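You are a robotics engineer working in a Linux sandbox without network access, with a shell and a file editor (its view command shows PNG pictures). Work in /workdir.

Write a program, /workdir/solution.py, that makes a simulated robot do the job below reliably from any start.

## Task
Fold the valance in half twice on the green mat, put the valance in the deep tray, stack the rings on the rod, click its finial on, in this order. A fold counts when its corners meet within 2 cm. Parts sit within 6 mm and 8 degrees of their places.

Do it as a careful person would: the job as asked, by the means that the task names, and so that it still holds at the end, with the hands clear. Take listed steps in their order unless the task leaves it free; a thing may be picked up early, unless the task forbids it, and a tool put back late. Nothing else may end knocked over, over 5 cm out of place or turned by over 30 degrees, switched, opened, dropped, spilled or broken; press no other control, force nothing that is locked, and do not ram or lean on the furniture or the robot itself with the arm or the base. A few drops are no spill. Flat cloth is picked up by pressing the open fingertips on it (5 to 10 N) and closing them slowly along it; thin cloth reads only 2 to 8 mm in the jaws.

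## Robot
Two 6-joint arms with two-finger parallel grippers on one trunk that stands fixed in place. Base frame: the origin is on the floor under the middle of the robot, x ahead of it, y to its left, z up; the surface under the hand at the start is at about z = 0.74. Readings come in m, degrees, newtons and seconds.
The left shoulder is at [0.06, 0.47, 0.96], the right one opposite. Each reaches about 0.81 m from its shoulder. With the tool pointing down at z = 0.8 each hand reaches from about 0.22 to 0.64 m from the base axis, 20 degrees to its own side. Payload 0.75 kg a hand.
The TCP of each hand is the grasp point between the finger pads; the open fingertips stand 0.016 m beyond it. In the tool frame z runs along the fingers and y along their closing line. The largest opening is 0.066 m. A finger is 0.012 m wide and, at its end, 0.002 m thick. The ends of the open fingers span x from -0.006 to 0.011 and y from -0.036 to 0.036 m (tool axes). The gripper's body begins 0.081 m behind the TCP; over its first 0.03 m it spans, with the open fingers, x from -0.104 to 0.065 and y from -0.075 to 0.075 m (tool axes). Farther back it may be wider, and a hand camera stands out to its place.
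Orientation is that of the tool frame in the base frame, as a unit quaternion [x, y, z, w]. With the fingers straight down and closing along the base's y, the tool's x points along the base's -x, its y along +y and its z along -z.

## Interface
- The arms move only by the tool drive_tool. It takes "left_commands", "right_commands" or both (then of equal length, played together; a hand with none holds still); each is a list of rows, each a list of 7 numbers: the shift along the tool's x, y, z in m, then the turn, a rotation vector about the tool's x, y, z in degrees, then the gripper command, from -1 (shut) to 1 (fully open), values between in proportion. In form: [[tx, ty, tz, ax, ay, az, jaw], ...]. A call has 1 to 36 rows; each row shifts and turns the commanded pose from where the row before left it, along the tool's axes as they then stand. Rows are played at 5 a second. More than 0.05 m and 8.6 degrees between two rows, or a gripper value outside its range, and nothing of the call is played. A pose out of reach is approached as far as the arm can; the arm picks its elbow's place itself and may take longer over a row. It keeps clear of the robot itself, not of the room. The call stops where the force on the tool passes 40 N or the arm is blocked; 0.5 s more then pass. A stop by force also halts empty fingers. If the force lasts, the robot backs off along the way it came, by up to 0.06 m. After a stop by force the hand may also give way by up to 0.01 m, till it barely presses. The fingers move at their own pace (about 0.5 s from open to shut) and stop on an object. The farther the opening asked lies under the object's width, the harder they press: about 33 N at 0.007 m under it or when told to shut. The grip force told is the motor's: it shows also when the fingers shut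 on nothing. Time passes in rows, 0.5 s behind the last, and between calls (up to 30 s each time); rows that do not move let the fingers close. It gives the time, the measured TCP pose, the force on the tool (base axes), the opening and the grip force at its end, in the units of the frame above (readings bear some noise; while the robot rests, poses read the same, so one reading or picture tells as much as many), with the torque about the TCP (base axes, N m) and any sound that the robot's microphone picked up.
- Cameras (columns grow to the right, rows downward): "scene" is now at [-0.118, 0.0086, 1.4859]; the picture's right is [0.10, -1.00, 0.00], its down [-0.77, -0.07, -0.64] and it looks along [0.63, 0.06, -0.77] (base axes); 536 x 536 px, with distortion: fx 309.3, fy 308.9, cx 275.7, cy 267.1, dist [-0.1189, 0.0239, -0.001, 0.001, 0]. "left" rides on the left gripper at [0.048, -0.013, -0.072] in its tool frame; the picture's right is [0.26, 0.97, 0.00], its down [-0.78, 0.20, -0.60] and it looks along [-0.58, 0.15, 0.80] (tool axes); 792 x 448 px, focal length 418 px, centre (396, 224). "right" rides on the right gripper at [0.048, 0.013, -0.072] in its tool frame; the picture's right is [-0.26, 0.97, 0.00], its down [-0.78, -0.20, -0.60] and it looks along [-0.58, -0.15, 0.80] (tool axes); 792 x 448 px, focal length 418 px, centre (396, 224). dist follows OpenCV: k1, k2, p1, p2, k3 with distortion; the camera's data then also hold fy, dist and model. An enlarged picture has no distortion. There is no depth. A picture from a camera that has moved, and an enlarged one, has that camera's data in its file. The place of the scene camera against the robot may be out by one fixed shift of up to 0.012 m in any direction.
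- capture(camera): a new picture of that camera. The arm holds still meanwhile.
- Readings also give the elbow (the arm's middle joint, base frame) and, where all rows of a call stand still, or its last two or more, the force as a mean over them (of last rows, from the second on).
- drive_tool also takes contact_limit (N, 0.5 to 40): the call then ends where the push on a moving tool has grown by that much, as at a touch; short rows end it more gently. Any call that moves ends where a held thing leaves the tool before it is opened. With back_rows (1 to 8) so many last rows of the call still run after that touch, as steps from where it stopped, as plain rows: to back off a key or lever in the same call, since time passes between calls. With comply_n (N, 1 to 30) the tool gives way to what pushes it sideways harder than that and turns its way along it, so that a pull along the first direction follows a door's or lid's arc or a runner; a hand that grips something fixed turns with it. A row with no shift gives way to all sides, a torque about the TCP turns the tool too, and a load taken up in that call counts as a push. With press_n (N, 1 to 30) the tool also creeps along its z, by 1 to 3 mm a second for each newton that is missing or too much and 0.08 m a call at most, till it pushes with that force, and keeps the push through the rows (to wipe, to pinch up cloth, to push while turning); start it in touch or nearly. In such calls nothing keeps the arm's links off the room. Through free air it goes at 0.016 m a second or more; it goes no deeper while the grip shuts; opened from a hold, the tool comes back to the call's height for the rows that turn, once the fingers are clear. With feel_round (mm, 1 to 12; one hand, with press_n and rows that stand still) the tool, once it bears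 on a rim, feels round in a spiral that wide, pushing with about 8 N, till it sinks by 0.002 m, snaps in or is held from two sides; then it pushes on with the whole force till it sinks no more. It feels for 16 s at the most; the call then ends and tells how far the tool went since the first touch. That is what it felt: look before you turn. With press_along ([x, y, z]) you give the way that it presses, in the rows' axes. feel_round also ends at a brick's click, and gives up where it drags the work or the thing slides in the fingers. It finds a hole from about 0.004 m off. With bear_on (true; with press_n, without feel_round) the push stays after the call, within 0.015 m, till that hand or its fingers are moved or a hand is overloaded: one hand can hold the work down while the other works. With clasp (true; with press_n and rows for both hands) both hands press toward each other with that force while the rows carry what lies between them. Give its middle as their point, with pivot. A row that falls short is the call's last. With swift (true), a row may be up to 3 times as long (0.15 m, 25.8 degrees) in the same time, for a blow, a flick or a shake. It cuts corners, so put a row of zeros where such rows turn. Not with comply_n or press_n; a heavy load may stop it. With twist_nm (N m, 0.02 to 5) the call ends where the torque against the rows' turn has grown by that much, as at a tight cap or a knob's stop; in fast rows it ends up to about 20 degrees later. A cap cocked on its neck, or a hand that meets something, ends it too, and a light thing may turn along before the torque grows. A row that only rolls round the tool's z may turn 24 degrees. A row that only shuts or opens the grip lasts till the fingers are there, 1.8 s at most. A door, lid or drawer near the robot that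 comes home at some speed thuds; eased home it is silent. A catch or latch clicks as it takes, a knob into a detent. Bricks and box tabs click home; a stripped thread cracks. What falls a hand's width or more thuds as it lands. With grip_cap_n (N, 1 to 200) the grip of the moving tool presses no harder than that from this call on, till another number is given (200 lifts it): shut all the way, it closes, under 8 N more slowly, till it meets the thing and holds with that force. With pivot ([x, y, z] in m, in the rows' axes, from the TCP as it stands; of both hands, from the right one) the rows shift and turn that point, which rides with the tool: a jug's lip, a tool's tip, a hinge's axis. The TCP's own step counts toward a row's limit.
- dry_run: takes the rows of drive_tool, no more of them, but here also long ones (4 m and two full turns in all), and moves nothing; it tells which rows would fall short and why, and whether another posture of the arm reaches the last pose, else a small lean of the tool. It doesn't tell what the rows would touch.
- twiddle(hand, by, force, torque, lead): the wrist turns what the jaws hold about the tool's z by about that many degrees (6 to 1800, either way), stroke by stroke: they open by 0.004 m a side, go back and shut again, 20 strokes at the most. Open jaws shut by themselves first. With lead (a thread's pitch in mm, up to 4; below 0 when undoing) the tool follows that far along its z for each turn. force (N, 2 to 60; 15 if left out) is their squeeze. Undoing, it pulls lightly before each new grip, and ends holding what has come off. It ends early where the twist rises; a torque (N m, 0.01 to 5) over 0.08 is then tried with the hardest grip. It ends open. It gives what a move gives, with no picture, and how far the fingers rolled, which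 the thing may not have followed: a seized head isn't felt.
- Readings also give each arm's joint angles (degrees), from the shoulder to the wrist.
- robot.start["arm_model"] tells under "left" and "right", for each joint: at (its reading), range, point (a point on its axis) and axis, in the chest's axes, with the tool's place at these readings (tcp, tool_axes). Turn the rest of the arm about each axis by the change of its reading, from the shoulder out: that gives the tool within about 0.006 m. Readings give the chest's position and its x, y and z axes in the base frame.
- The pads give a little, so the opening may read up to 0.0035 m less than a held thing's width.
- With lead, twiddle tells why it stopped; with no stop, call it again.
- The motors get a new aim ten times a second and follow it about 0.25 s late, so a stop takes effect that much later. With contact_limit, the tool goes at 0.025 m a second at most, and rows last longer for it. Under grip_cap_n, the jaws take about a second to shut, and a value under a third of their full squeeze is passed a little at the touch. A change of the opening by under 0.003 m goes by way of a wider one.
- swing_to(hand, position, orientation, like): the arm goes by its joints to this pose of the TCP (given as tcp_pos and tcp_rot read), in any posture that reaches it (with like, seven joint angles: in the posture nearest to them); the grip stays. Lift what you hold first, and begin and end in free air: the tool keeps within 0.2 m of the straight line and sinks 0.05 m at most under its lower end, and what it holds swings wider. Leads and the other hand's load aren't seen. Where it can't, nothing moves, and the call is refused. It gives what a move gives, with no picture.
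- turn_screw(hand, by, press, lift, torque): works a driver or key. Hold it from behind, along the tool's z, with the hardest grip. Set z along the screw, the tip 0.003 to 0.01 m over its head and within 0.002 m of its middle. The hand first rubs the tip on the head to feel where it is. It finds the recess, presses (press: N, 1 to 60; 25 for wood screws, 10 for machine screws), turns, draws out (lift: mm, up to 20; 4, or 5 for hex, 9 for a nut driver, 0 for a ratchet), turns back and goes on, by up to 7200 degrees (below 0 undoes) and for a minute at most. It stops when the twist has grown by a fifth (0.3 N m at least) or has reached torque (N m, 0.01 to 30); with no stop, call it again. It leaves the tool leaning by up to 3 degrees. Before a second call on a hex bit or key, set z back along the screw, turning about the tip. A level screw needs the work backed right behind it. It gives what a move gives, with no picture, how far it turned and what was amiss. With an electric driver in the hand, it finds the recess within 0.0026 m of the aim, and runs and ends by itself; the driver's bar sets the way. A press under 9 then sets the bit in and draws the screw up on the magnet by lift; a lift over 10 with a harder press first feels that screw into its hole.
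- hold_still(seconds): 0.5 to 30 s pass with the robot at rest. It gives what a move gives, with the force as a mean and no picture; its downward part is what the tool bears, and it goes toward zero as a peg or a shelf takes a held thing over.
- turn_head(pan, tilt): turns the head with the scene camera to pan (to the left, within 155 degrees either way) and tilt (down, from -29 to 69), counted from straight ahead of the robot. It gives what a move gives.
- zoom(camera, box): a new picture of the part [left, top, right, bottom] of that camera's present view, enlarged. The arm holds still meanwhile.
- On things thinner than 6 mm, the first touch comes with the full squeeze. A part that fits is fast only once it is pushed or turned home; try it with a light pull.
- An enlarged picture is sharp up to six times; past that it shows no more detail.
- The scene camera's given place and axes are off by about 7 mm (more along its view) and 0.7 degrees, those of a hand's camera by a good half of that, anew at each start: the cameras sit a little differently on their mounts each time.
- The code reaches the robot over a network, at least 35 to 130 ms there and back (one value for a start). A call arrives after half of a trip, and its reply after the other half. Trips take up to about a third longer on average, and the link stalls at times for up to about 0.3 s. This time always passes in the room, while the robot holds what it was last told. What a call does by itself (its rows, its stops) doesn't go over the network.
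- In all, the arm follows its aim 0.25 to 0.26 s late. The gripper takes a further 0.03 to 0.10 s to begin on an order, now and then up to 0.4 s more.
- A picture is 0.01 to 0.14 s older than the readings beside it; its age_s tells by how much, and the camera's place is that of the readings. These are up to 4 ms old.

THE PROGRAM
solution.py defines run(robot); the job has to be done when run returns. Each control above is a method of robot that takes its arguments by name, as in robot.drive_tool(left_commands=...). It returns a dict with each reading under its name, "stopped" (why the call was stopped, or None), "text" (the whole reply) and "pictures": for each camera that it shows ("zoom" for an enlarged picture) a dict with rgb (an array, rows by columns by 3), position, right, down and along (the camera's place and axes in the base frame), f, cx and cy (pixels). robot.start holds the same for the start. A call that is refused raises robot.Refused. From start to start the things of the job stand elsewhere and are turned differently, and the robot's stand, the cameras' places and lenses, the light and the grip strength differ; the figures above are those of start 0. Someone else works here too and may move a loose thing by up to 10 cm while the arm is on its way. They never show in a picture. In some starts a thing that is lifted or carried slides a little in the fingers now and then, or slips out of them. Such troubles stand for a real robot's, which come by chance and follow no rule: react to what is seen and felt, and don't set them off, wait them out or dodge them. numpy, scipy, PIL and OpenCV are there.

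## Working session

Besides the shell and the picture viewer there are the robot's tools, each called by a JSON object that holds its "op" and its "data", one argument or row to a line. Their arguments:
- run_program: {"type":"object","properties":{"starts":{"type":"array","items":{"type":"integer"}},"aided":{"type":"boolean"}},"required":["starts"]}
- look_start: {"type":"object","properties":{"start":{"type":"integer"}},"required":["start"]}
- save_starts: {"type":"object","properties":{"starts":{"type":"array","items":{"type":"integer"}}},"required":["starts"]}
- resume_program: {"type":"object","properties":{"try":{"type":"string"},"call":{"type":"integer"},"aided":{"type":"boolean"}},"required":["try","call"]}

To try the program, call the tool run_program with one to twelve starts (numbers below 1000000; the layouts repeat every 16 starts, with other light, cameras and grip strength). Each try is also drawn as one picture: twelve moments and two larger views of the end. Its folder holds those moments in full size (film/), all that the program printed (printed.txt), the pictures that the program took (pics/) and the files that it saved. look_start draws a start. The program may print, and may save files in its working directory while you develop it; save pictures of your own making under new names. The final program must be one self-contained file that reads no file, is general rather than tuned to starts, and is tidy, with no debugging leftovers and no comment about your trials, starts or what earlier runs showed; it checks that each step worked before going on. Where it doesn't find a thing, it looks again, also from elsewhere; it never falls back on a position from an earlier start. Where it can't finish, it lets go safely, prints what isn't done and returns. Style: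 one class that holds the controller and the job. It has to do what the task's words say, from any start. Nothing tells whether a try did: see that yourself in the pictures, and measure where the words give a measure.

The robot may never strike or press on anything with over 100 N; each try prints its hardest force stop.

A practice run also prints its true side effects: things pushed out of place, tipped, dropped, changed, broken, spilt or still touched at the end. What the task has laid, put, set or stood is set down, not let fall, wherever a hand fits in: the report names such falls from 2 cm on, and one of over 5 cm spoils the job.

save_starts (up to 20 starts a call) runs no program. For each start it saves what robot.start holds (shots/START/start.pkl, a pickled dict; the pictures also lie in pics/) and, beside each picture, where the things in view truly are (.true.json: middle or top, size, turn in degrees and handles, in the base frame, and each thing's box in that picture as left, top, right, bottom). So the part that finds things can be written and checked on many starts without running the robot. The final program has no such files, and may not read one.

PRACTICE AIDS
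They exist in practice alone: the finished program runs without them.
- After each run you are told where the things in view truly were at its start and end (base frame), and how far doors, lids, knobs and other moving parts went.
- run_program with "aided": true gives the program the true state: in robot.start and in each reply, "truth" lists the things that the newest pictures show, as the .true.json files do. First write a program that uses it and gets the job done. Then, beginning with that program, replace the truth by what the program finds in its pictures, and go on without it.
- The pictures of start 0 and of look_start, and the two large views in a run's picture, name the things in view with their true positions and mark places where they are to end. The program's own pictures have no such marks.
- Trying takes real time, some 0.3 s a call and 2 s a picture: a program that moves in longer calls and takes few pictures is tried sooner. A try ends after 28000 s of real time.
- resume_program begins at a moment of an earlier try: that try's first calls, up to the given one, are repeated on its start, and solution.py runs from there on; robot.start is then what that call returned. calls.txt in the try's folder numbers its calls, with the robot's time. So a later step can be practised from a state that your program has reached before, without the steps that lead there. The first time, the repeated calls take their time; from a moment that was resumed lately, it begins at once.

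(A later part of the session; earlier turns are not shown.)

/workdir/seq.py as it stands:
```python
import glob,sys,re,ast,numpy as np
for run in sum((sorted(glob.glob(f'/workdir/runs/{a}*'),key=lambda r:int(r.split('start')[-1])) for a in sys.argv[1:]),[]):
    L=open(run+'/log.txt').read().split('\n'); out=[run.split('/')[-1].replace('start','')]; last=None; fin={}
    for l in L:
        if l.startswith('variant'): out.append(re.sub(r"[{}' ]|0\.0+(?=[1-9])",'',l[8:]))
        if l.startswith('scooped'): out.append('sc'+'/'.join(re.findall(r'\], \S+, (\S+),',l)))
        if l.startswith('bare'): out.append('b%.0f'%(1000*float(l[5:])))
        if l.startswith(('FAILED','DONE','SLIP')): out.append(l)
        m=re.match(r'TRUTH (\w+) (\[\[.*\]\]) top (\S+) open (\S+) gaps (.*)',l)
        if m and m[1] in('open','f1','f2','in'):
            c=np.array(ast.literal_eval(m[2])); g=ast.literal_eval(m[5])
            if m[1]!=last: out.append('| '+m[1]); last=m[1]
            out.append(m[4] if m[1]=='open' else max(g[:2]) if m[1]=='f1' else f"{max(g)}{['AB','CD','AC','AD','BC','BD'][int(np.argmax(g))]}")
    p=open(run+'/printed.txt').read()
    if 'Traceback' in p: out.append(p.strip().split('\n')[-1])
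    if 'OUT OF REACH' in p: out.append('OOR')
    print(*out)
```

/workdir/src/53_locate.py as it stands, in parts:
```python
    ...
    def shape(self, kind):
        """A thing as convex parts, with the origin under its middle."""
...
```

{"op": "run_program", "data": {
  "starts": [416,426,438,440,442,444,447,461,462,465,467,469],
  "aided": true
}}

```text
start 416: the program ran to its end; ended at 213 s after 120 calls; force stops 0; side effects: none; picture: runs/129_start416/film.png
truly, at the start (base frame, m): valance middle [0.434, 0.061, 0.746], its own corners [[0.379, 0.039, 0.742], [0.331, -0.185, 0.745], [0.425, 0.087, 0.754], [0.553, 0.305, 0.742]], 60% lying open; green mat top [0.612, 0.069, 0.74], turned -90.0 degrees; order tray top [0.427, -0.34, 0.745], turned -102.0 degrees; curtain ring rod middle [0.562, 0.37, 0.785], turned -88.0 degrees; curtain ring middle [0.291, 0.534, 0.745], turned 118.0 degrees; curtain ring middle [0.272, 0.398, 0.75], turned 27.0 degrees; curtain ring middle [0.337, 0.41, 0.75], turned -87.0 degrees; curtain ring middle [0.424, 0.552, 0.745], turned 167.0 degrees; curtain ring middle [0.554, 0.462, 0.745], turned -69.0 degrees; ball finial middle [0.478, 0.454, 0.755], turned -60.0 degrees; curtain ring tray middle [0.337, 0.375, 0.744], turned -87.0 degrees
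truly, at the end (base frame, m): valance middle [0.428, -0.34, 0.749], its own corners [[0.325, -0.238, 0.746], [0.331, -0.24, 0.748], [0.33, -0.232, 0.75], [0.333, -0.245, 0.752]], 27% lying open; green mat top [0.612, 0.069, 0.74], turned -90.0 degrees; order tray top [0.427, -0.344, 0.745], turned -102.0 degrees; curtain ring rod middle [0.562, 0.37, 0.785], turned -88.0 degrees; curtain ring middle [0.291, 0.534, 0.745], turned 118.0 degrees; curtain ring middle [0.272, 0.398, 0.75], turned 27.0 degrees; curtain ring middle [0.337, 0.41, 0.75], turned -87.0 degrees; curtain ring middle [0.424, 0.552, 0.745], turned 167.0 degrees; curtain ring middle [0.554, 0.462, 0.745], turned -69.0 degrees; ball finial middle [0.478, 0.454, 0.755], turned -60.0 degrees; curtain ring tray middle [0.337, 0.375, 0.744], turned -87.0 degrees; hem guide middle [0.275, -0.614, 0.748], turned -90.0 degrees; bobbin case middle [0.35, -0.57, 0.747], turned -90.0 degrees; deep tray middle [0.427, -0.344, 0.755], turned -102.0 degrees; wound bobbin middle [0.35, -0.64, 0.746], turned -90.0 degrees; bobbin cover middle [0.445, -0.575, 0.758], turned -90.0 degrees

start 426: the program ran to its end; ended at 255 s after 144 calls; force stops 0; side effects: none; picture: runs/129_start426/film.png
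truly, at the start (base frame, m): valance middle [0.433, 0.112, 0.746], its own corners [[0.379, 0.089, 0.742], [0.331, -0.134, 0.745], [0.425, 0.138, 0.754], [0.553, 0.355, 0.742]], 60% lying open; green mat top [0.612, 0.119, 0.74], turned -90.0 degrees; order tray top [0.423, -0.28, 0.745], turned -83.0 degrees; curtain ring rod middle [0.515, 0.41, 0.785], turned -90.0 degrees; curtain ring middle [0.393, 0.452, 0.75], turned -167.0 degrees; curtain ring middle [0.272, 0.369, 0.75], turned -84.0 degrees; curtain ring middle [0.336, 0.447, 0.75], turned -84.0 degrees; curtain ring middle [0.271, 0.567, 0.745], turned 139.0 degrees; curtain ring middle [0.544, 0.495, 0.745], turned -46.0 degrees; ball finial middle [0.446, 0.615, 0.755], turned -19.0 degrees; curtain ring tray middle [0.338, 0.412, 0.744], turned -84.0 degrees; deep tray middle [0.423, -0.28, 0.755], turned -83.0 degrees
truly, at the end (base frame, m): valance middle [0.424, -0.289, 0.749], its own corners [[0.294, -0.217, 0.746], [0.304, -0.227, 0.749], [0.301, -0.218, 0.752], [0.303, -0.228, 0.754]], 26% lying open; green mat top [0.612, 0.119, 0.74], turned -90.0 degrees; order tray top [0.424, -0.283, 0.745], turned -83.0 degrees; curtain ring rod middle [0.515, 0.41, 0.785], turned -90.0 degrees; curtain ring middle [0.393, 0.452, 0.75], turned -167.0 degrees; curtain ring middle [0.272, 0.369, 0.75], turned -84.0 degrees; curtain ring middle [0.336, 0.447, 0.75], turned -84.0 degrees; curtain ring middle [0.271, 0.567, 0.745], turned 139.0 degrees; curtain ring middle [0.544, 0.495, 0.745], turned -46.0 degrees; ball finial middle [0.446, 0.615, 0.755], turned -19.0 degrees; curtain ring tray middle [0.338, 0.412, 0.744], turned -84.0 degrees; hem guide middle [0.275, -0.564, 0.748], turned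 -90.0 degrees; bobbin case middle [0.35, -0.52, 0.747], turned -90.0 degrees; wound bobbin middle [0.35, -0.59, 0.746], turned -90.0 degrees; bobbin cover middle [0.445, -0.525, 0.758], turned -90.0 degrees; guide thumb nut middle [0.27, -0.655, 0.745], turned -90.0 degrees

start 438: the program ran to its end; ended at 231 s after 134 calls; force stops 0; side effects: none; picture: runs/129_start438/film.png
truly, at the start (base frame, m): valance middle [0.484, 0.111, 0.746], its own corners [[0.429, 0.089, 0.742], [0.381, -0.135, 0.745], [0.475, 0.137, 0.754], [0.603, 0.355, 0.742]], 60% lying open; green mat top [0.662, 0.119, 0.74], turned -90.0 degrees; order tray top [0.496, -0.274, 0.745], turned -95.0 degrees; curtain ring rod middle [0.617, 0.416, 0.785], turned -116.0 degrees; curtain ring middle [0.311, 0.45, 0.75], turned -90.0 degrees; curtain ring middle [0.484, 0.541, 0.745], turned -103.0 degrees; curtain ring middle [0.311, 0.38, 0.75], turned -69.0 degrees; curtain ring middle [0.364, 0.548, 0.745], turned -85.0 degrees; curtain ring middle [0.575, 0.513, 0.745], turned 91.0 degrees; ball finial middle [0.436, 0.362, 0.76], turned -115.0 degrees; curtain ring tray middle [0.38, 0.414, 0.744], turned -90.0 degrees; deep tray middle [0.496, -0.274, 0.755], turned -95.0 degrees
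truly, at the end (base frame, m): valance middle [0.5, -0.269, 0.749], its own corners [[0.393, -0.17, 0.746], [0.401, -0.171, 0.748], [0.401, -0.164, 0.75], [0.401, -0.176, 0.752]], 26% lying open; green mat top [0.662, 0.119, 0.74], turned -90.0 degrees; order tray top [0.494, -0.272, 0.745], turned -96.0 degrees; curtain ring rod middle [0.617, 0.416, 0.785], turned -116.0 degrees; curtain ring middle [0.311, 0.45, 0.75], turned -90.0 degrees; curtain ring middle [0.484, 0.541, 0.745], turned -103.0 degrees; curtain ring middle [0.311, 0.38, 0.75], turned -69.0 degrees; curtain ring middle [0.364, 0.548, 0.745], turned -85.0 degrees; curtain ring middle [0.575, 0.513, 0.745], turned 91.0 degrees; ball finial middle [0.436, 0.362, 0.76], turned -115.0 degrees; hem guide middle [0.325, -0.564, 0.748], turned -90.0 degrees; curtain ring tray middle [0.38, 0.414, 0.744], turned -90.0 degrees; bobbin case middle [0.4, -0.52, 0.747], turned -90.0 degrees; wound bobbin middle [0.4, -0.59, 0.746], turned -90.0 degrees; guide thumb nut middle [0.32, -0.655, 0.745], turned -90.0 degrees; bobbin cover middle [0.495, -0.525, 0.758], turned -90.0 degrees

start 440: the program ran to its end; ended at 259 s after 148 calls; force stops 0; side effects: none; picture: runs/129_start440/film.png
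truly, at the start (base frame, m): valance middle [0.434, 0.011, 0.746], its own corners [[0.379, -0.011, 0.742], [0.331, -0.235, 0.745], [0.425, 0.037, 0.754], [0.553, 0.255, 0.742]], 60% lying open; green mat top [0.612, 0.019, 0.74], turned -90.0 degrees; order tray top [0.408, -0.383, 0.745], turned -94.0 degrees; curtain ring rod middle [0.54, 0.323, 0.785], turned 154.0 degrees; curtain ring middle [0.257, 0.482, 0.745], turned 117.0 degrees; curtain ring middle [0.287, 0.323, 0.75], turned -134.0 degrees; curtain ring middle [0.357, 0.378, 0.75], turned -92.0 degrees; curtain ring middle [0.295, 0.394, 0.75], turned -119.0 degrees; curtain ring middle [0.587, 0.468, 0.745], turned -23.0 degrees; ball finial middle [0.404, 0.302, 0.76], turned -78.0 degrees; curtain ring tray middle [0.354, 0.343, 0.744], turned -92.0 degrees; deep tray middle [0.408, -0.383, 0.755], turned -94.0 degrees
truly, at the end (base frame, m): valance middle [0.412, -0.378, 0.749], its own corners [[0.297, -0.289, 0.746], [0.309, -0.283, 0.751], [0.312, -0.276, 0.753], [0.311, -0.287, 0.756]], 27% lying open; green mat top [0.612, 0.019, 0.74], turned -90.0 degrees; order tray top [0.407, -0.383, 0.745], turned -94.0 degrees; curtain ring rod middle [0.54, 0.323, 0.785], turned 154.0 degrees; curtain ring middle [0.257, 0.482, 0.745], turned 117.0 degrees; curtain ring middle [0.287, 0.323, 0.75], turned -134.0 degrees; curtain ring middle [0.357, 0.378, 0.75], turned -92.0 degrees; curtain ring middle [0.295, 0.394, 0.75], turned -119.0 degrees; curtain ring middle [0.587, 0.468, 0.745], turned -23.0 degrees; ball finial middle [0.404, 0.302, 0.76], turned -78.0 degrees; curtain ring tray middle [0.354, 0.343, 0.744], turned -92.0 degrees; deep tray middle [0.407, -0.383, 0.755], turned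 -94.0 degrees; bobbin case middle [0.35, -0.62, 0.747], turned -90.0 degrees; hem guide middle [0.275, -0.664, 0.748], turned -90.0 degrees; bobbin cover middle [0.445, -0.625, 0.758], turned -90.0 degrees; wound bobbin middle [0.35, -0.69, 0.746], turned -90.0 degrees
Perhaps not done: the corners of the valance seem to lie 2.1 cm apart.

start 442: the program ran to its end; ended at 234 s after 133 calls; force stops 0; side effects: none; picture: runs/129_start442/film.png
truly, at the start (base frame, m): valance middle [0.434, 0.111, 0.746], its own corners [[0.379, 0.089, 0.742], [0.331, -0.135, 0.745], [0.425, 0.137, 0.754], [0.553, 0.355, 0.742]], 60% lying open; green mat top [0.612, 0.119, 0.74], turned -90.0 degrees; order tray top [0.423, -0.28, 0.745], turned -83.0 degrees; curtain ring rod middle [0.515, 0.41, 0.785], turned -90.0 degrees; curtain ring middle [0.393, 0.452, 0.75], turned -167.0 degrees; curtain ring middle [0.272, 0.369, 0.75], turned -84.0 degrees; curtain ring middle [0.336, 0.447, 0.75], turned -84.0 degrees; curtain ring middle [0.271, 0.567, 0.745], turned 139.0 degrees; curtain ring middle [0.544, 0.495, 0.745], turned -46.0 degrees; ball finial middle [0.446, 0.615, 0.755], turned -19.0 degrees; curtain ring tray middle [0.338, 0.412, 0.744], turned -84.0 degrees; deep tray middle [0.423, -0.28, 0.755], turned -83.0 degrees
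truly, at the end (base frame, m): valance middle [0.428, -0.283, 0.749], its own corners [[0.298, -0.212, 0.746], [0.309, -0.21, 0.751], [0.311, -0.203, 0.751], [0.312, -0.214, 0.753]], 27% lying open; green mat top [0.612, 0.119, 0.74], turned -90.0 degrees; order tray top [0.423, -0.283, 0.745], turned -83.0 degrees; curtain ring rod middle [0.515, 0.41, 0.785], turned -90.0 degrees; curtain ring middle [0.393, 0.452, 0.75], turned -167.0 degrees; curtain ring middle [0.272, 0.369, 0.75], turned -84.0 degrees; curtain ring middle [0.336, 0.447, 0.75], turned -84.0 degrees; curtain ring middle [0.271, 0.567, 0.745], turned 139.0 degrees; curtain ring middle [0.544, 0.495, 0.745], turned -46.0 degrees; ball finial middle [0.446, 0.615, 0.755], turned -19.0 degrees; hem guide middle [0.275, -0.564, 0.748], turned -90.0 degrees; curtain ring tray middle [0.338, 0.412, 0.744], turned -84.0 degrees; bobbin case middle [0.35, -0.52, 0.747], turned -90.0 degrees; wound bobbin middle [0.35, -0.59, 0.746], turned -90.0 degrees; bobbin cover middle [0.445, -0.525, 0.758], turned -90.0 degrees; guide thumb nut middle [0.27, -0.655, 0.745], turned -90.0 degrees

start 444: the program ran to its end; ended at 232 s after 131 calls; force stops 0; side effects: none; picture: runs/129_start444/film.png
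truly, at the start (base frame, m): valance middle [0.434, 0.011, 0.746], its own corners [[0.379, -0.011, 0.742], [0.331, -0.235, 0.745], [0.425, 0.037, 0.754], [0.553, 0.255, 0.742]], 60% lying open; green mat top [0.612, 0.019, 0.74], turned -90.0 degrees; order tray top [0.443, -0.374, 0.745], turned -93.0 degrees; curtain ring rod middle [0.564, 0.403, 0.785], turned -23.0 degrees; curtain ring middle [0.34, 0.377, 0.75], turned -72.0 degrees; curtain ring middle [0.371, 0.544, 0.745], turned -168.0 degrees; curtain ring middle [0.493, 0.271, 0.745], turned -88.0 degrees; curtain ring middle [0.276, 0.366, 0.75], turned 33.0 degrees; curtain ring middle [0.32, 0.465, 0.745], turned 135.0 degrees; ball finial middle [0.408, 0.304, 0.76], turned -81.0 degrees; curtain ring tray middle [0.331, 0.327, 0.744], turned -81.0 degrees; deep tray middle [0.443, -0.374, 0.755], turned -93.0 degrees
truly, at the end (base frame, m): valance middle [0.44, -0.37, 0.749], its own corners [[0.325, -0.286, 0.746], [0.334, -0.282, 0.748], [0.331, -0.273, 0.749], [0.333, -0.288, 0.754]], 26% lying open; green mat top [0.612, 0.019, 0.74], turned -90.0 degrees; order tray top [0.44, -0.373, 0.745], turned -93.0 degrees; curtain ring rod middle [0.564, 0.403, 0.785], turned -23.0 degrees; curtain ring middle [0.34, 0.377, 0.75], turned -72.0 degrees; curtain ring middle [0.371, 0.544, 0.745], turned -168.0 degrees; curtain ring middle [0.493, 0.271, 0.745], turned -88.0 degrees; curtain ring middle [0.276, 0.366, 0.75], turned 33.0 degrees; curtain ring middle [0.32, 0.465, 0.745], turned 135.0 degrees; ball finial middle [0.408, 0.304, 0.76], turned -81.0 degrees; curtain ring tray middle [0.331, 0.327, 0.744], turned -81.0 degrees; deep tray middle [0.44, -0.373, 0.755], turned -93.0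 degrees; bobbin case middle [0.35, -0.62, 0.747], turned -90.0 degrees; hem guide middle [0.275, -0.664, 0.748], turned -90.0 degrees; bobbin cover middle [0.445, -0.625, 0.758], turned -90.0 degrees; wound bobbin middle [0.35, -0.69, 0.746], turned -90.0 degrees

start 447: the program ran to its end; ended at 219 s after 124 calls; force stops 0; side effects: none; picture: runs/129_start447/film.png
truly, at the start (base frame, m): valance middle [0.415, 0.013, 0.746], its own corners [[0.36, -0.01, 0.742], [0.313, -0.233, 0.745], [0.407, 0.04, 0.755], [0.532, 0.258, 0.742]], 60% lying open; green mat top [0.612, 0.019, 0.74], turned -90.0 degrees; order tray top [0.387, -0.39, 0.745], turned -88.0 degrees; curtain ring rod middle [0.521, 0.306, 0.785], turned -87.0 degrees; curtain ring middle [0.317, 0.298, 0.75], turned -21.0 degrees; curtain ring middle [0.247, 0.295, 0.75], turned -88.0 degrees; curtain ring middle [0.382, 0.31, 0.75], turned -12.0 degrees; curtain ring middle [0.48, 0.386, 0.745], turned -173.0 degrees; curtain ring middle [0.613, 0.345, 0.745], turned 119.0 degrees; ball finial middle [0.379, 0.487, 0.755], turned -105.0 degrees; curtain ring tray middle [0.315, 0.333, 0.744], turned -88.0 degrees; deep tray middle [0.387, -0.39, 0.755], turned -88.0 degrees
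truly, at the end (base frame, m): valance middle [0.388, -0.405, 0.749], its own corners [[0.261, -0.336, 0.746], [0.27, -0.333, 0.748], [0.267, -0.326, 0.75], [0.273, -0.329, 0.754]], 26% lying open; green mat top [0.612, 0.019, 0.74], turned -90.0 degrees; order tray top [0.387, -0.396, 0.745], turned -88.0 degrees; curtain ring rod middle [0.521, 0.306, 0.785], turned -87.0 degrees; curtain ring middle [0.317, 0.298, 0.75], turned -21.0 degrees; curtain ring middle [0.247, 0.295, 0.75], turned -88.0 degrees; curtain ring middle [0.382, 0.31, 0.75], turned -12.0 degrees; curtain ring middle [0.48, 0.386, 0.745], turned -173.0 degrees; curtain ring middle [0.613, 0.345, 0.745], turned 119.0 degrees; ball finial middle [0.379, 0.487, 0.755], turned -105.0 degrees; curtain ring tray middle [0.315, 0.333, 0.744], turned -88.0 degrees; deep tray middle [0.387, -0.396, 0.755], turned -88.0 degrees; bobbin case middle [0.35, -0.62, 0.747], turned -90.0 degrees; hem guide middle [0.275, -0.664, 0.748], turned -90.0 degrees; bobbin cover middle [0.445, -0.625, 0.758], turned -90.0 degrees; wound bobbin middle [0.35, -0.69, 0.746], turned -90.0 degrees

start 461: the program ran to its end; ended at 244 s after 145 calls; force stops 0; side effects: none; picture: runs/129_start461/film.png
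truly, at the start (base frame, m): valance middle [0.434, 0.111, 0.746], its own corners [[0.379, 0.089, 0.742], [0.331, -0.135, 0.745], [0.425, 0.137, 0.754], [0.553, 0.355, 0.742]], 60% lying open; green mat top [0.612, 0.119, 0.74], turned -90.0 degrees; order tray top [0.385, -0.279, 0.745], turned -94.0 degrees; curtain ring rod middle [0.517, 0.483, 0.785], turned -1.0 degrees; curtain ring middle [0.392, 0.601, 0.745], turned 141.0 degrees; curtain ring middle [0.273, 0.375, 0.75], turned -85.0 degrees; curtain ring middle [0.422, 0.373, 0.75], turned 163.0 degrees; curtain ring middle [0.622, 0.487, 0.745], turned -118.0 degrees; curtain ring middle [0.531, 0.391, 0.745], turned -131.0 degrees; ball finial middle [0.282, 0.552, 0.755], turned -98.0 degrees; curtain ring tray middle [0.34, 0.415, 0.744], turned -85.0 degrees; deep tray middle [0.385, -0.279, 0.755], turned -94.0 degrees
truly, at the end (base frame, m): valance middle [0.387, -0.283, 0.749], its own corners [[0.273, -0.195, 0.746], [0.281, -0.191, 0.749], [0.282, -0.183, 0.751], [0.284, -0.198, 0.753]], 26% lying open; green mat top [0.612, 0.119, 0.74], turned -90.0 degrees; order tray top [0.388, -0.283, 0.745], turned -94.0 degrees; curtain ring rod middle [0.517, 0.483, 0.785], turned -1.0 degrees; curtain ring middle [0.392, 0.601, 0.745], turned 141.0 degrees; curtain ring middle [0.273, 0.375, 0.75], turned -85.0 degrees; curtain ring middle [0.422, 0.373, 0.75], turned 163.0 degrees; curtain ring middle [0.622, 0.487, 0.745], turned -118.0 degrees; curtain ring middle [0.531, 0.391, 0.745], turned -131.0 degrees; ball finial middle [0.282, 0.552, 0.755], turned -98.0 degrees; curtain ring tray middle [0.34, 0.415, 0.744], turned -85.0 degrees; hem guide middle [0.275, -0.564, 0.748], turned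 -90.0 degrees; bobbin case middle [0.35, -0.52, 0.747], turned -90.0 degrees; wound bobbin middle [0.35, -0.59, 0.746], turned -90.0 degrees; bobbin cover middle [0.445, -0.525, 0.758], turned -90.0 degrees; deep tray middle [0.388, -0.283, 0.755], turned -94.0 degrees

start 462: the program ran to its end; ended at 226 s after 117 calls; force stops 0; side effects: none; picture: runs/129_start462/film.png
truly, at the start (base frame, m): valance middle [0.434, 0.011, 0.746], its own corners [[0.379, -0.011, 0.742], [0.331, -0.235, 0.745], [0.425, 0.037, 0.754], [0.553, 0.255, 0.742]], 60% lying open; green mat top [0.612, 0.019, 0.74], turned -90.0 degrees; order tray top [0.446, -0.391, 0.745], turned -81.0 degrees; curtain ring rod middle [0.626, 0.327, 0.785], turned -22.0 degrees; curtain ring middle [0.261, 0.346, 0.75], turned -89.0 degrees; curtain ring middle [0.406, 0.343, 0.75], turned 44.0 degrees; curtain ring middle [0.512, 0.278, 0.745], turned -179.0 degrees; curtain ring middle [0.495, 0.364, 0.745], turned 14.0 degrees; curtain ring middle [0.397, 0.484, 0.745], turned -44.0 degrees; ball finial middle [0.253, 0.275, 0.76], turned 163.0 degrees; curtain ring tray middle [0.331, 0.313, 0.744], turned -89.0 degrees; deep tray middle [0.446, -0.391, 0.755], turned -81.0 degrees
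truly, at the end (base frame, m): valance middle [0.447, -0.398, 0.749], its own corners [[0.313, -0.343, 0.746], [0.321, -0.341, 0.749], [0.319, -0.33, 0.75], [0.324, -0.342, 0.752]], 26% lying open; green mat top [0.612, 0.019, 0.74], turned -90.0 degrees; order tray top [0.45, -0.392, 0.745], turned -82.0 degrees; curtain ring rod middle [0.626, 0.327, 0.785], turned -22.0 degrees; curtain ring middle [0.261, 0.346, 0.75], turned -89.0 degrees; curtain ring middle [0.406, 0.343, 0.75], turned 44.0 degrees; curtain ring middle [0.512, 0.278, 0.745], turned -179.0 degrees; curtain ring middle [0.495, 0.364, 0.745], turned 14.0 degrees; curtain ring middle [0.397, 0.484, 0.745], turned -44.0 degrees; ball finial middle [0.253, 0.275, 0.76], turned 163.0 degrees; curtain ring tray middle [0.331, 0.313, 0.744], turned -89.0 degrees; bobbin case middle [0.35, -0.62, 0.747], turned -90.0 degrees; hem guide middle [0.275, -0.664, 0.748], turned -90.0 degrees; deep tray middle [0.45, -0.392, 0.755], turned -82.0 degrees; bobbin cover middle [0.445, -0.625, 0.758], turned -90.0 degrees; wound bobbin middle [0.35, -0.69, 0.746], turned -90.0 degrees

start 465: the program ran to its end; ended at 221 s after 123 calls; force stops 0; side effects: cafe curtain is still touched; picture: runs/129_start465/film.png
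truly, at the start (base frame, m): valance middle [0.434, 0.012, 0.746], its own corners [[0.379, -0.011, 0.742], [0.331, -0.234, 0.745], [0.425, 0.038, 0.754], [0.553, 0.255, 0.742]], 60% lying open; green mat top [0.612, 0.019, 0.74], turned -90.0 degrees; order tray top [0.424, -0.367, 0.745], turned -87.0 degrees; curtain ring rod middle [0.518, 0.31, 0.785], turned -88.0 degrees; curtain ring middle [0.314, 0.292, 0.75], turned 15.0 degrees; curtain ring middle [0.425, 0.269, 0.75], turned -77.0 degrees; curtain ring middle [0.402, 0.348, 0.75], turned -133.0 degrees; curtain ring middle [0.417, 0.468, 0.745], turned -103.0 degrees; curtain ring middle [0.626, 0.294, 0.745], turned 119.0 degrees; ball finial middle [0.306, 0.545, 0.755], turned 1.0 degrees; curtain ring tray middle [0.35, 0.316, 0.744], turned -91.0 degrees; deep tray middle [0.424, -0.367, 0.755], turned -87.0 degrees
truly, at the end (base frame, m): valance middle [0.25, 0.369, 0.846], its own corners [[0.206, 0.444, 0.882], [0.247, 0.204, 0.742], [0.252, 0.202, 0.741], [0.23, 0.37, 0.913]], 21% lying open; green mat top [0.612, 0.019, 0.74], turned -90.0 degrees; order tray top [0.423, -0.37, 0.745], turned -87.0 degrees; curtain ring rod middle [0.518, 0.31, 0.785], turned -88.0 degrees; curtain ring middle [0.316, 0.294, 0.75], turned 11.0 degrees; curtain ring middle [0.425, 0.269, 0.75], turned -77.0 degrees; curtain ring middle [0.402, 0.348, 0.75], turned -133.0 degrees; curtain ring middle [0.417, 0.468, 0.745], turned -103.0 degrees; curtain ring middle [0.626, 0.294, 0.745], turned 119.0 degrees; curtain ring tray middle [0.35, 0.316, 0.744], turned -91.0 degrees; deep tray middle [0.423, -0.37, 0.755], turned -87.0 degrees; bobbin case middle [0.35, -0.62, 0.747], turned -90.0 degrees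; hem guide middle [0.275, -0.664, 0.748], turned -90.0 degrees; bobbin cover middle [0.445, -0.625, 0.758], turned -90.0 degrees; wound bobbin middle [0.35, -0.69, 0.746], turned -90.0 degrees; thread guide post middle [0.51, -0.62, 0.766], turned -90.0 degrees
Not done: put the valance in the deep tray, stack the rings on the rod, click the finial on (the valance does not lie folded in the tray).

start 467: the program ran to its end; ended at 222 s after 120 calls; force stops 0; side effects: none; picture: runs/129_start467/film.png
truly, at the start (base frame, m): valance middle [0.434, 0.011, 0.746], its own corners [[0.379, -0.011, 0.742], [0.331, -0.235, 0.745], [0.425, 0.037, 0.754], [0.553, 0.255, 0.742]], 60% lying open; green mat top [0.612, 0.019, 0.74], turned -90.0 degrees; curtain ring rod middle [0.578, 0.329, 0.785], turned 2.0 degrees; curtain ring middle [0.475, 0.334, 0.745], turned -103.0 degrees; curtain ring middle [0.293, 0.354, 0.75], turned -135.0 degrees; curtain ring middle [0.377, 0.345, 0.75], turned 83.0 degrees; curtain ring middle [0.345, 0.507, 0.745], turned -121.0 degrees; curtain ring middle [0.486, 0.406, 0.745], turned -55.0 degrees; ball finial middle [0.347, 0.269, 0.76], turned -165.0 degrees; curtain ring tray middle [0.328, 0.318, 0.744], turned -85.0 degrees; deep tray middle [0.405, -0.377, 0.755], turned -94.0 degrees
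truly, at the end (base frame, m): valance middle [0.409, -0.395, 0.749], its own corners [[0.288, -0.314, 0.746], [0.296, -0.314, 0.75], [0.298, -0.305, 0.753], [0.299, -0.312, 0.753]], 26% lying open; green mat top [0.612, 0.019, 0.74], turned -90.0 degrees; order tray top [0.406, -0.384, 0.745], turned -94.0 degrees; curtain ring rod middle [0.578, 0.329, 0.785], turned 2.0 degrees; curtain ring middle [0.475, 0.334, 0.745], turned -103.0 degrees; curtain ring middle [0.293, 0.354, 0.75], turned -135.0 degrees; curtain ring middle [0.377, 0.345, 0.75], turned 83.0 degrees; curtain ring middle [0.345, 0.507, 0.745], turned -121.0 degrees; curtain ring middle [0.486, 0.406, 0.745], turned -55.0 degrees; ball finial middle [0.347, 0.269, 0.76], turned -165.0 degrees; curtain ring tray middle [0.328, 0.318, 0.744], turned -85.0 degrees; deep tray middle [0.406, -0.384, 0.755], turned -94.0 degrees; bobbin case middle [0.35, -0.62, 0.747], turned -90.0 degrees; hem guide middle [0.275, -0.664, 0.748], turned -90.0 degrees; bobbin cover middle [0.445, -0.625, 0.758], turned -90.0 degrees; wound bobbin middle [0.35, -0.69, 0.746], turned -90.0 degrees

start 469: the program ran to its end; ended at 338 s after 217 calls; force stops 0; side effects: none; picture: runs/129_start469/film.png
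truly, at the start (base frame, m): valance middle [0.434, 0.012, 0.746], its own corners [[0.379, -0.011, 0.742], [0.331, -0.234, 0.745], [0.425, 0.038, 0.754], [0.553, 0.255, 0.742]], 60% lying open; green mat top [0.612, 0.019, 0.74], turned -90.0 degrees; order tray top [0.449, -0.379, 0.745], turned -82.0 degrees; curtain ring rod middle [0.546, 0.359, 0.785], turned -87.0 degrees; curtain ring middle [0.371, 0.455, 0.745], turned -76.0 degrees; curtain ring middle [0.284, 0.34, 0.75], turned -44.0 degrees; curtain ring middle [0.39, 0.335, 0.75], turned -100.0 degrees; curtain ring middle [0.304, 0.263, 0.75], turned -14.0 degrees; curtain ring middle [0.315, 0.565, 0.745], turned -18.0 degrees; ball finial middle [0.418, 0.263, 0.76], turned -94.0 degrees; curtain ring tray middle [0.349, 0.303, 0.744], turned -94.0 degrees
truly, at the end (base frame, m): valance middle [0.448, -0.381, 0.749], its own corners [[0.315, -0.313, 0.746], [0.313, -0.331, 0.752], [0.322, -0.315, 0.751], [0.327, -0.328, 0.757]], 26% lying open; green mat top [0.612, 0.019, 0.74], turned -90.0 degrees; order tray top [0.451, -0.383, 0.745], turned -82.0 degrees; curtain ring rod middle [0.546, 0.359, 0.785], turned -87.0 degrees; curtain ring middle [0.371, 0.455, 0.745], turned -76.0 degrees; curtain ring middle [0.284, 0.34, 0.75], turned -44.0 degrees; curtain ring middle [0.39, 0.335, 0.75], turned -100.0 degrees; curtain ring middle [0.304, 0.263, 0.75], turned -14.0 degrees; curtain ring middle [0.315, 0.565, 0.745], turned -18.0 degrees; ball finial middle [0.418, 0.263, 0.76], turned -94.0 degrees; curtain ring tray middle [0.349, 0.303, 0.744], turned -94.0 degrees; bobbin case middle [0.35, -0.62, 0.747], turned -90.0 degrees; hem guide middle [0.275, -0.664, 0.748], turned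 -90.0 degrees; deep tray middle [0.451, -0.383, 0.755], turned -82.0 degrees; bobbin cover middle [0.445, -0.625, 0.758], turned -90.0 degrees; wound bobbin middle [0.35, -0.69, 0.746], turned -90.0 degrees
```

```bash
cd /workdir && cp v/final_b.py solution.py; python3 st2.py 129 | cut -c1-260; python3 seq.py 129; python3 t14.py 129
```

```text
         f1 B-A D-C       | dressed          | f2 B C D less A          | dressed                  | tray                     | dressed
129_416     4  12  -2 -16 |   8   4   2  -8 |   5   0   1   5  10  -3 |   5   0   1   5  10  -3 |   7  -2   3   5   8 -11 |   6  -1   3   7   9  -5
129_426    15  16  -4 -18 |  18   9   0 -10 |   9  -3   1   1   3 -15 |   8  -3   1   1   3 -11 |   8 -13   6  -5   5 -23 |   8 -11   6  -1   7 -10
129_438     2  14  -7 -18 |   7   5   2  -8 |   7   2   3   5  16   5 |   8   2   3   4   8   2 |   9   0   9   6   8 -10 |   8   0   7   7   8  -5
129_440     2  12  -6 -17 |   5   7  -3 -11 |   8  15   5  20  14  16 |   8  15   3  19   7  12 |  12   6  14  13  13  -5 |  12   7  14  13  14   2
129_442     3  12  -2 -16 |   5   6   1 -10 |  10   4   6   8  14   4 |   9   4   6   8   8   2 |  12  -1  15   6  14 -11 |  11   0  14   7  14  -3
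129_444     6  12  -2 -16 |  10   5   2  -9 |   9   6   2  12  14   8 |   8   6   0  12   4   5 |   9   4   5  13   5  -7 |   9   4   5  13   8   0
129_447     2  15  -3 -18 |   7   5   1 -10 |   8   5   3   9  16   7 |   8   4   4   9  10   4 |   9   2   7   9  17   8 |   9   2   7   9  12   6
129_461     3  13  -4 -17 |   9   3   3  -7 |   7   5   1   8  15   8 |   7   6   0   8   7   5 |   9   3   8  11  12  -8 |   8   4   8  11  11  -2
129_462     3  13  -3 -18 |   7   4   1  -8 |   8   4   1   8  11   6 |   8   4   1   8  11   6 |   9   1   9  12  15   0 |   9   1   9  12  11   0
129_465     7  14  -2 -15 |   9   7   3  -9 |   7   4   4  11  16   7 |   7   4   4  11   7   4 |  41-242  45-244  24 -72 |  41-242  45-244  24 -72
129_467     2  12  -3 -15 |   5   7   4  -9 |   8   8   3  14  15  10 |   8   8   4  14   9   7 |  10   2  11  10  20   7 |   8   1  10   9  11   3
129_469     2  12  -4 -15 |   3  11  -2 -13 |  -9 -12 -13 -10  -7 -25 | -10 -11 -11  -1  -8 -15 |  -4 -21   8  -7  16 -26 |  -5 -18   7  -4   9 -17
median      3  12  -3 -16 |   7   6   2  -9 |   8   4   2   8  14   6 |   8   4   2   8   8   4 |   9   0   8   8  14  -9 |   8   0   8   8  11  -2
mad         1   1   1   2 |   3   2   1   1 |   1   3   2   4   3   3 |   0   3   3   5   3   3 |   1   4   4   6   7  10 |   1   4   3   5   4   5
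129_416 | open 0.6 0.92 | f1 16 16 9 b10 | f2 12CD 12CD 12CD sc3.5/3.2 | in 17CD 17CD 17CD 14CD DONE
129_426 | open 0.6 0.92 | f1 22 22 20 b10 | f2 16CD 16CD 15AD 13AD 13AD sc5.4/4.1 | in 24AD 24AD 17AD 15AD DONE
129_438 | open 0.6 0.97 | f1 19 19 15 13 9 b12 | f2 19AD 19AD 11AD 11AD sc9.5/6.8 | in 16CD 16CD 12CD DONE
129_440 | open 0.6 0.91 | f1 18 18 13 12 12 12 b13 | f2 24AD 24AD 20AC 20AC 20AC sc9.0/4.0 | in 20AC 20AC 20AC DONE
129_442 | open 0.6 0.94 | f1 16 16 10 b12 | f2 16AD 16AD 12AC 12AC sc8.2/7.9 | in 19AD 19AD 17AC 16AC DONE
129_444 | open 0.6 0.9 | f1 17 17 16 11 b12 | f2 19AD 19AD 15AD 13AC 13AC sc8.8/3.2 | in 21CD 21CD 14CD DONE
129_447 | open 0.6 0.92 | f1 18 18 13 11 b12 | f2 20AD 20AD 13AD 13AD sc6.3/4.5 | in 20AD 20AD 16AD DONE
129_461 | open 0.6 0.91 | f1 18 18 14 10 b13 | f2 20AD 20AD 12AD 12AD sc9.4/8.3 | in 20CD 20CD 16CD 14AC 14AC DONE
129_462 | open 0.6 0.92 | f1 18 18 12 9 b12 | f2 15AD 15AD 15AD sc8.1/8.1 | in 16AC 16AC 16AC DONE
129_465 | open 0.6 0.89 | f1 16 16 15 11 b12 | f2 21AD 21AD 13AC 13AC sc9.0/4.7 | in 286AC FAILED the valance does not lie folded in the tray
129_467 | open 0.6 0.91 | f1 15 15 10 b13 | f2 22AD 22AD 17AC 17AC sc5.9/3.6 | in 23AD 23AD 15AC DONE
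129_469 | open 0.6 0.92 | f1 17 17 15 15 14 b12 | f2 27AD 27AD 22AD 22AD 20AD 20AD 20AD 19AD 19AD sc5.5/2.0 | in 32AD 32AD 30AD 29AD 24AD 23AD 23AD 22AD 22AD DONE
2.0 129_438 F 3.5 z 2.0 L-far -24  -5 L-m 214  -8 yaw  -2 0.755 [3, 5] 11
2.2 129_416 F 3.6 z 2.0 L-far -28  -3 L-m 209  -8 yaw   0 0.756 [1, 5] 12
2.2 129_440 F 4.2 z 3.0 L-far -25  -7 L-m 213  -7 yaw  -4 0.754 [5, 20] 20
2.3 129_461 F 4.6 z 2.0 L-far -25  -5 L-m 212  -7 yaw  -1 0.755 [1, 8] 12
2.3 129_467 F 8.5 z 2.0 L-far -25  -7 L-m 214 -10 yaw   0 0.754 [3, 14] 17
2.3 129_469 F 0.1 z 3.0 L-far -28  -6 L-m 211  -7 yaw  -2 0.754 [-13, -10] 19
2.4 129_426 F 3.3 z 2.0 L-far -26  -5 L-m 204 -18 yaw   2 0.756 [1, 1] 13
2.4 129_444 F 4.6 z 3.0 L-far -25  -7 L-m 210 -12 yaw  -0 0.756 [2, 12] 13
2.4 129_447 F 5.0 z 2.0 L-far -24  -7 L-m 211  -9 yaw  -1 0.755 [3, 9] 13
2.4 129_462 F 4.8 z 3.0 L-far -25  -5 L-m 212  -9 yaw  -1 0.755 [1, 8] 15
2.5 129_465 F 5.9 z 3.0 L-far -24  -8 L-m 213 -12 yaw  -0 0.756 [4, 11] 13
4.3 129_442 F 1.2 z 2.0 L-far -28  -3 L-m 210  -7 yaw  -0 0.755 [6, 8] 12
```

View /workdir/runs/129_start465/film.png

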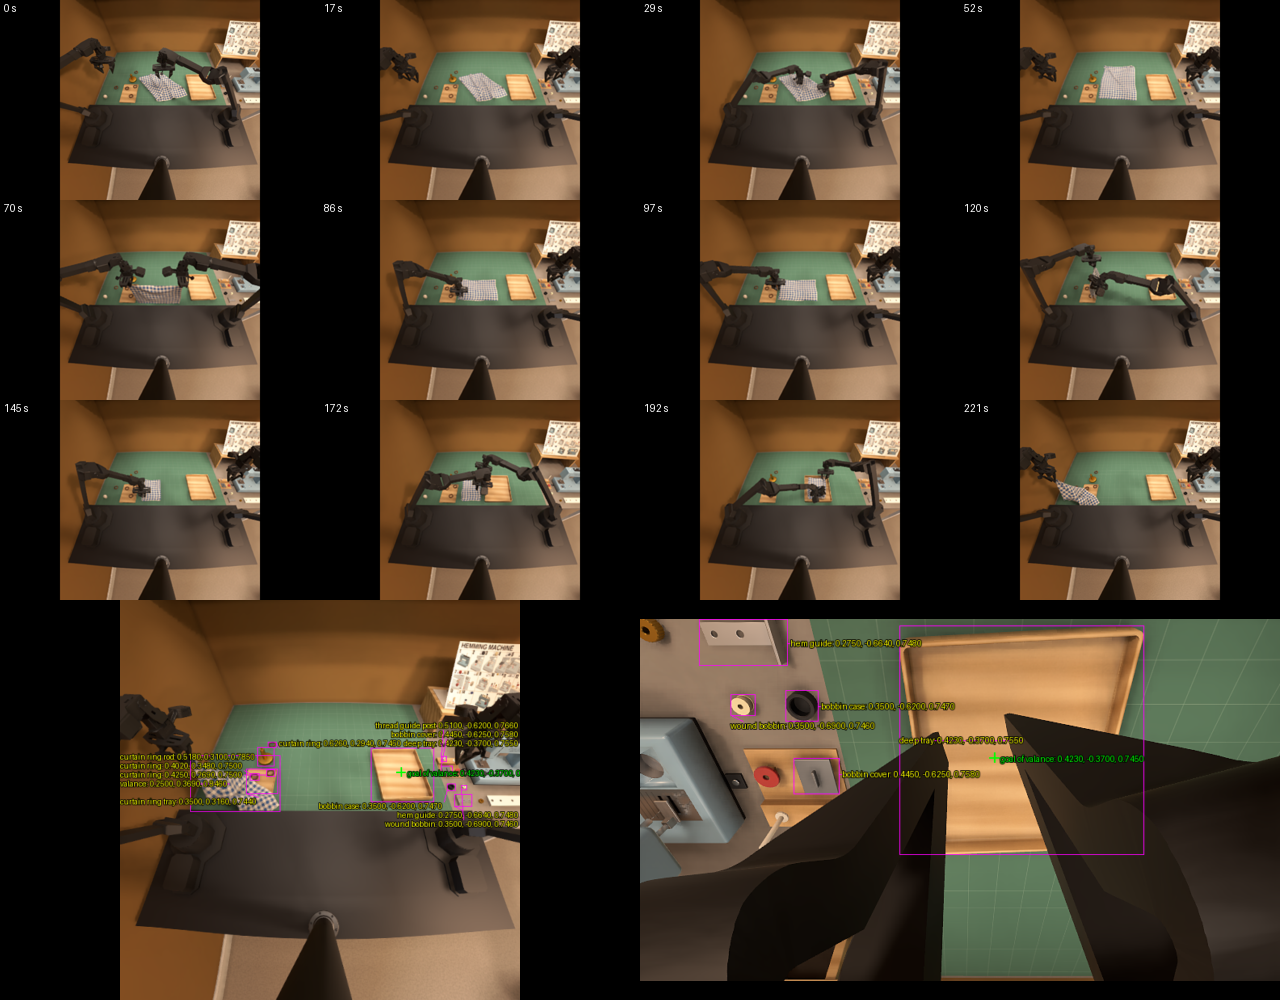

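```bash
cd /workdir && grep -vE "^CHECKPOINT|^left|^right|^phase|^top|^corners" runs/129_start465/log.txt | tail -12 | cut -c1-260; sed -n 88,125p runs/129_start465/calls.txt | cut -c1-170; grep -n "def drag_in" -A24 src/60_cloth.py
```

```text
TRUTH f2 [[262, 176, 1], [269, 180, 4], [266, 187, 6], [278, 183, 13]] top 0.764 open 0.26 gaps [9, 14, 13, 21, 8, 13]
TRUTH f2 [[262, 176, 1], [269, 180, 4], [266, 187, 6], [269, 180, 10]] top 0.762 open 0.27 gaps [9, 9, 13, 12, 8, 6]
TRUTH f2 [[262, 176, 1], [269, 180, 4], [266, 187, 6], [269, 180, 10]] top 0.762 open 0.27 gaps [9, 9, 13, 12, 8, 6]
wall #91 t=157 [('r', [411.0, -258.0, 16.0], 3.4, 4.7, 33.1)]
tray [ 419.5 -375.5] 2.5 [ 397.6 -147.9] 0.0
STOP #100 t=177 l n=7 at [297.6  31.8   2. ] err [ 1.2 -0.3  0.7] [ 0.1 -0.2 -0.3] F [0.1, 1.9, 1.7] gap 9.0 20.3  stopped in row 7 (right hand): the held thing left the tool; the commanded pose is now the measured one
STOP #100 t=177 r n=7 at [483.5  40.4   8.8] err [2.2 1.4 6.9] [ 0.6  0.2 -0.1] F [1.3, 1.8, 0.1] gap 7.1 0.9  stopped in row 7 (right hand): the held thing left the tool; the commanded pose is now the measured one
scooped #102 t=180 [('l', [298.0, 31.0, 3.0], -0.3, 9.0, 20.2), ('r', [485.0, 42.0, 10.0], -0.2, 4.7, 13.0)]
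TRUTH in [[201, 439, 143], [242, 197, 1], [246, 195, 1], [225, 367, 173]] top 1.056 open 0.21 gaps [284, 244, 286, 82, 4, 242]
FAILED the valance does not lie folded in the tray
wall #118 t=213 [('r', [398.0, -31.0, 14.0], 3.7, 4.7, 32.9)]
tray [ 397.6 -147.9] 0.0 [ 418.3 -377.7] 2.5
88 148.9 s zoom
89 153.7 s drive_tool
90 155.5 s drive_tool
91 156.7 s drive_tool
92 160.1 s drive_tool
93 161.1 s drive_tool
94 162.5 s drive_tool
95 165.1 s drive_tool
96 165.2 s zoom
97 172.2 s drive_tool
98 173.2 s drive_tool
99 174.6 s drive_tool
100 176.8 s drive_tool
101 177.8 s drive_tool
102 179.6 s drive_tool
103 180.8 s drive_tool
104 181.6 s swing_to
105 182.6 s swing_to
106 186.8 s drive_tool
107 191.6 s drive_tool
108 193.3 s drive_tool
109 199.0 s drive_tool
110 199.1 s zoom
111 199.2 s zoom
112 201.1 s drive_tool
113 202.5 s drive_tool
114 204.0 s drive_tool
115 204.1 s zoom
116 209.3 s drive_tool
117 211.8 s drive_tool
118 213.1 s drive_tool
119 216.5 s drive_tool
120 217.7 s drive_tool
121 219.1 s drive_tool
122 221.3 s drive_tool
123 221.3 s zoom
259:    def drag_in(self, outline, tray):
260-        """Take the folded valance by its crease and drag it low over the tray's wall, which keeps the layers together."""
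261-        (x, y), yaw = tray
262-        corners = self.corners(outline)
263-        inward = self.left_of(self.unit(corners[1] - corners[0]))
264-        length = np.linalg.norm(corners[1] - corners[0])
265-        self.scoop({hand: (self.along(outline, corners[0], 1, distance)[0], inward, self.yaw_of(way * self.left_of(inward)))
266-                    for hand, distance, way in (("left", 0.032, 1), ("right", length - 0.026, -1))})
267-        middle, heading = self.take_hold()
268-        self.hold = {hand: self.downward(UP, own)[:3, :3] for hand, own in zip(HANDS, (90, -90))}
269-        self.carry(heading, [(*middle, 0.045)], 0.08)
270-        path = (0.12, 0.055), (0.06, 0.055), (0.0, 0.05), (-0.045, 0.035), (-0.068, 0.019)
271-        self.carry(87 + yaw, [(x + 0.008, y + side, height) for side, height in path], 0.08)
272-        self.grip(HANDS, 0.024, 2)
273-        self.move(self.bar(87 + yaw, [(x + 0.008, y - 0.076, height) for height in (0.04, 0.1)]), speed=0.1)
274-        self.park(*HANDS)
275-
276-    def lies_in(self, outline, tray):
277-        offsets = (outline - tray[0]) @ self.turn(np.radians(tray[1]) * UP)[:2, :2]
278-        return (np.abs(offsets) < DEEP_TRAY[:2] / 2).all()
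279-
280-    def put_in_tray(self):
281-        """Draw the tray up to the folded valance, put that in, and slide the tray back."""
282-        outline = self.see_cloth((0.4, self.lane + 0.08), 0.5)
283-        corners = self.corners(outline)
```

```bash
cd /workdir && ls runs/129_start465/film runs/129_start465/pics | tail -32 | tr '\n' ' '; python3 - <<'E'
import cv2,glob,numpy as np
fs=sorted(glob.glob('runs/129_start465/pics/*.png'))[-4:]
ims=[cv2.resize(cv2.imread(f),(700,700)) for f in fs[:2]]
f=sorted(glob.glob('runs/129_start465/film/*.png'))
print(fs,f[-4:])
ims=[]
for x in fs[1:2]+f[-3:]:
    a=cv2.imread(x); print(x,a.shape); ims.append(cv2.resize(a,(a.shape[1]*500//a.shape[0],500)))
cv2.imwrite('v/t.png',np.hstack(ims))
E
```

```text
026_zoom.json 026_zoom.png 045_zoom.json 045_zoom.png 062_zoom.json 062_zoom.png 063_zoom.json 063_zoom.png 072_zoom.json 072_zoom.png 081_zoom.json 081_zoom.png 099_zoom.json 099_zoom.png 100_zoom.json 100_zoom.png 108_zoom.json 108_zoom.png 109_zoom.json 109_zoom.png 110_zoom.json 110_zoom.png 120_zoom.json 120_zoom.png 137_zoom.json 137_zoom.png 138_zoom.json 138_zoom.png 143_zoom.json 143_zoom.png 152_zoom.json 152_zoom.png ['runs/129_start465/pics/137_zoom.png', 'runs/129_start465/pics/138_zoom.png', 'runs/129_start465/pics/143_zoom.png', 'runs/129_start465/pics/152_zoom.png'] ['runs/129_start465/film/08_145s.png', 'runs/129_start465/film/09_172s.png', 'runs/129_start465/film/10_192s.png', 'runs/129_start465/film/11_221s.png']
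runs/129_start465/pics/138_zoom.png (536, 536, 3)
runs/129_start465/film/09_172s.png (400, 640, 3)
runs/129_start465/film/10_192s.png (400, 640, 3)
runs/129_start465/film/11_221s.png (400, 640, 3)
```

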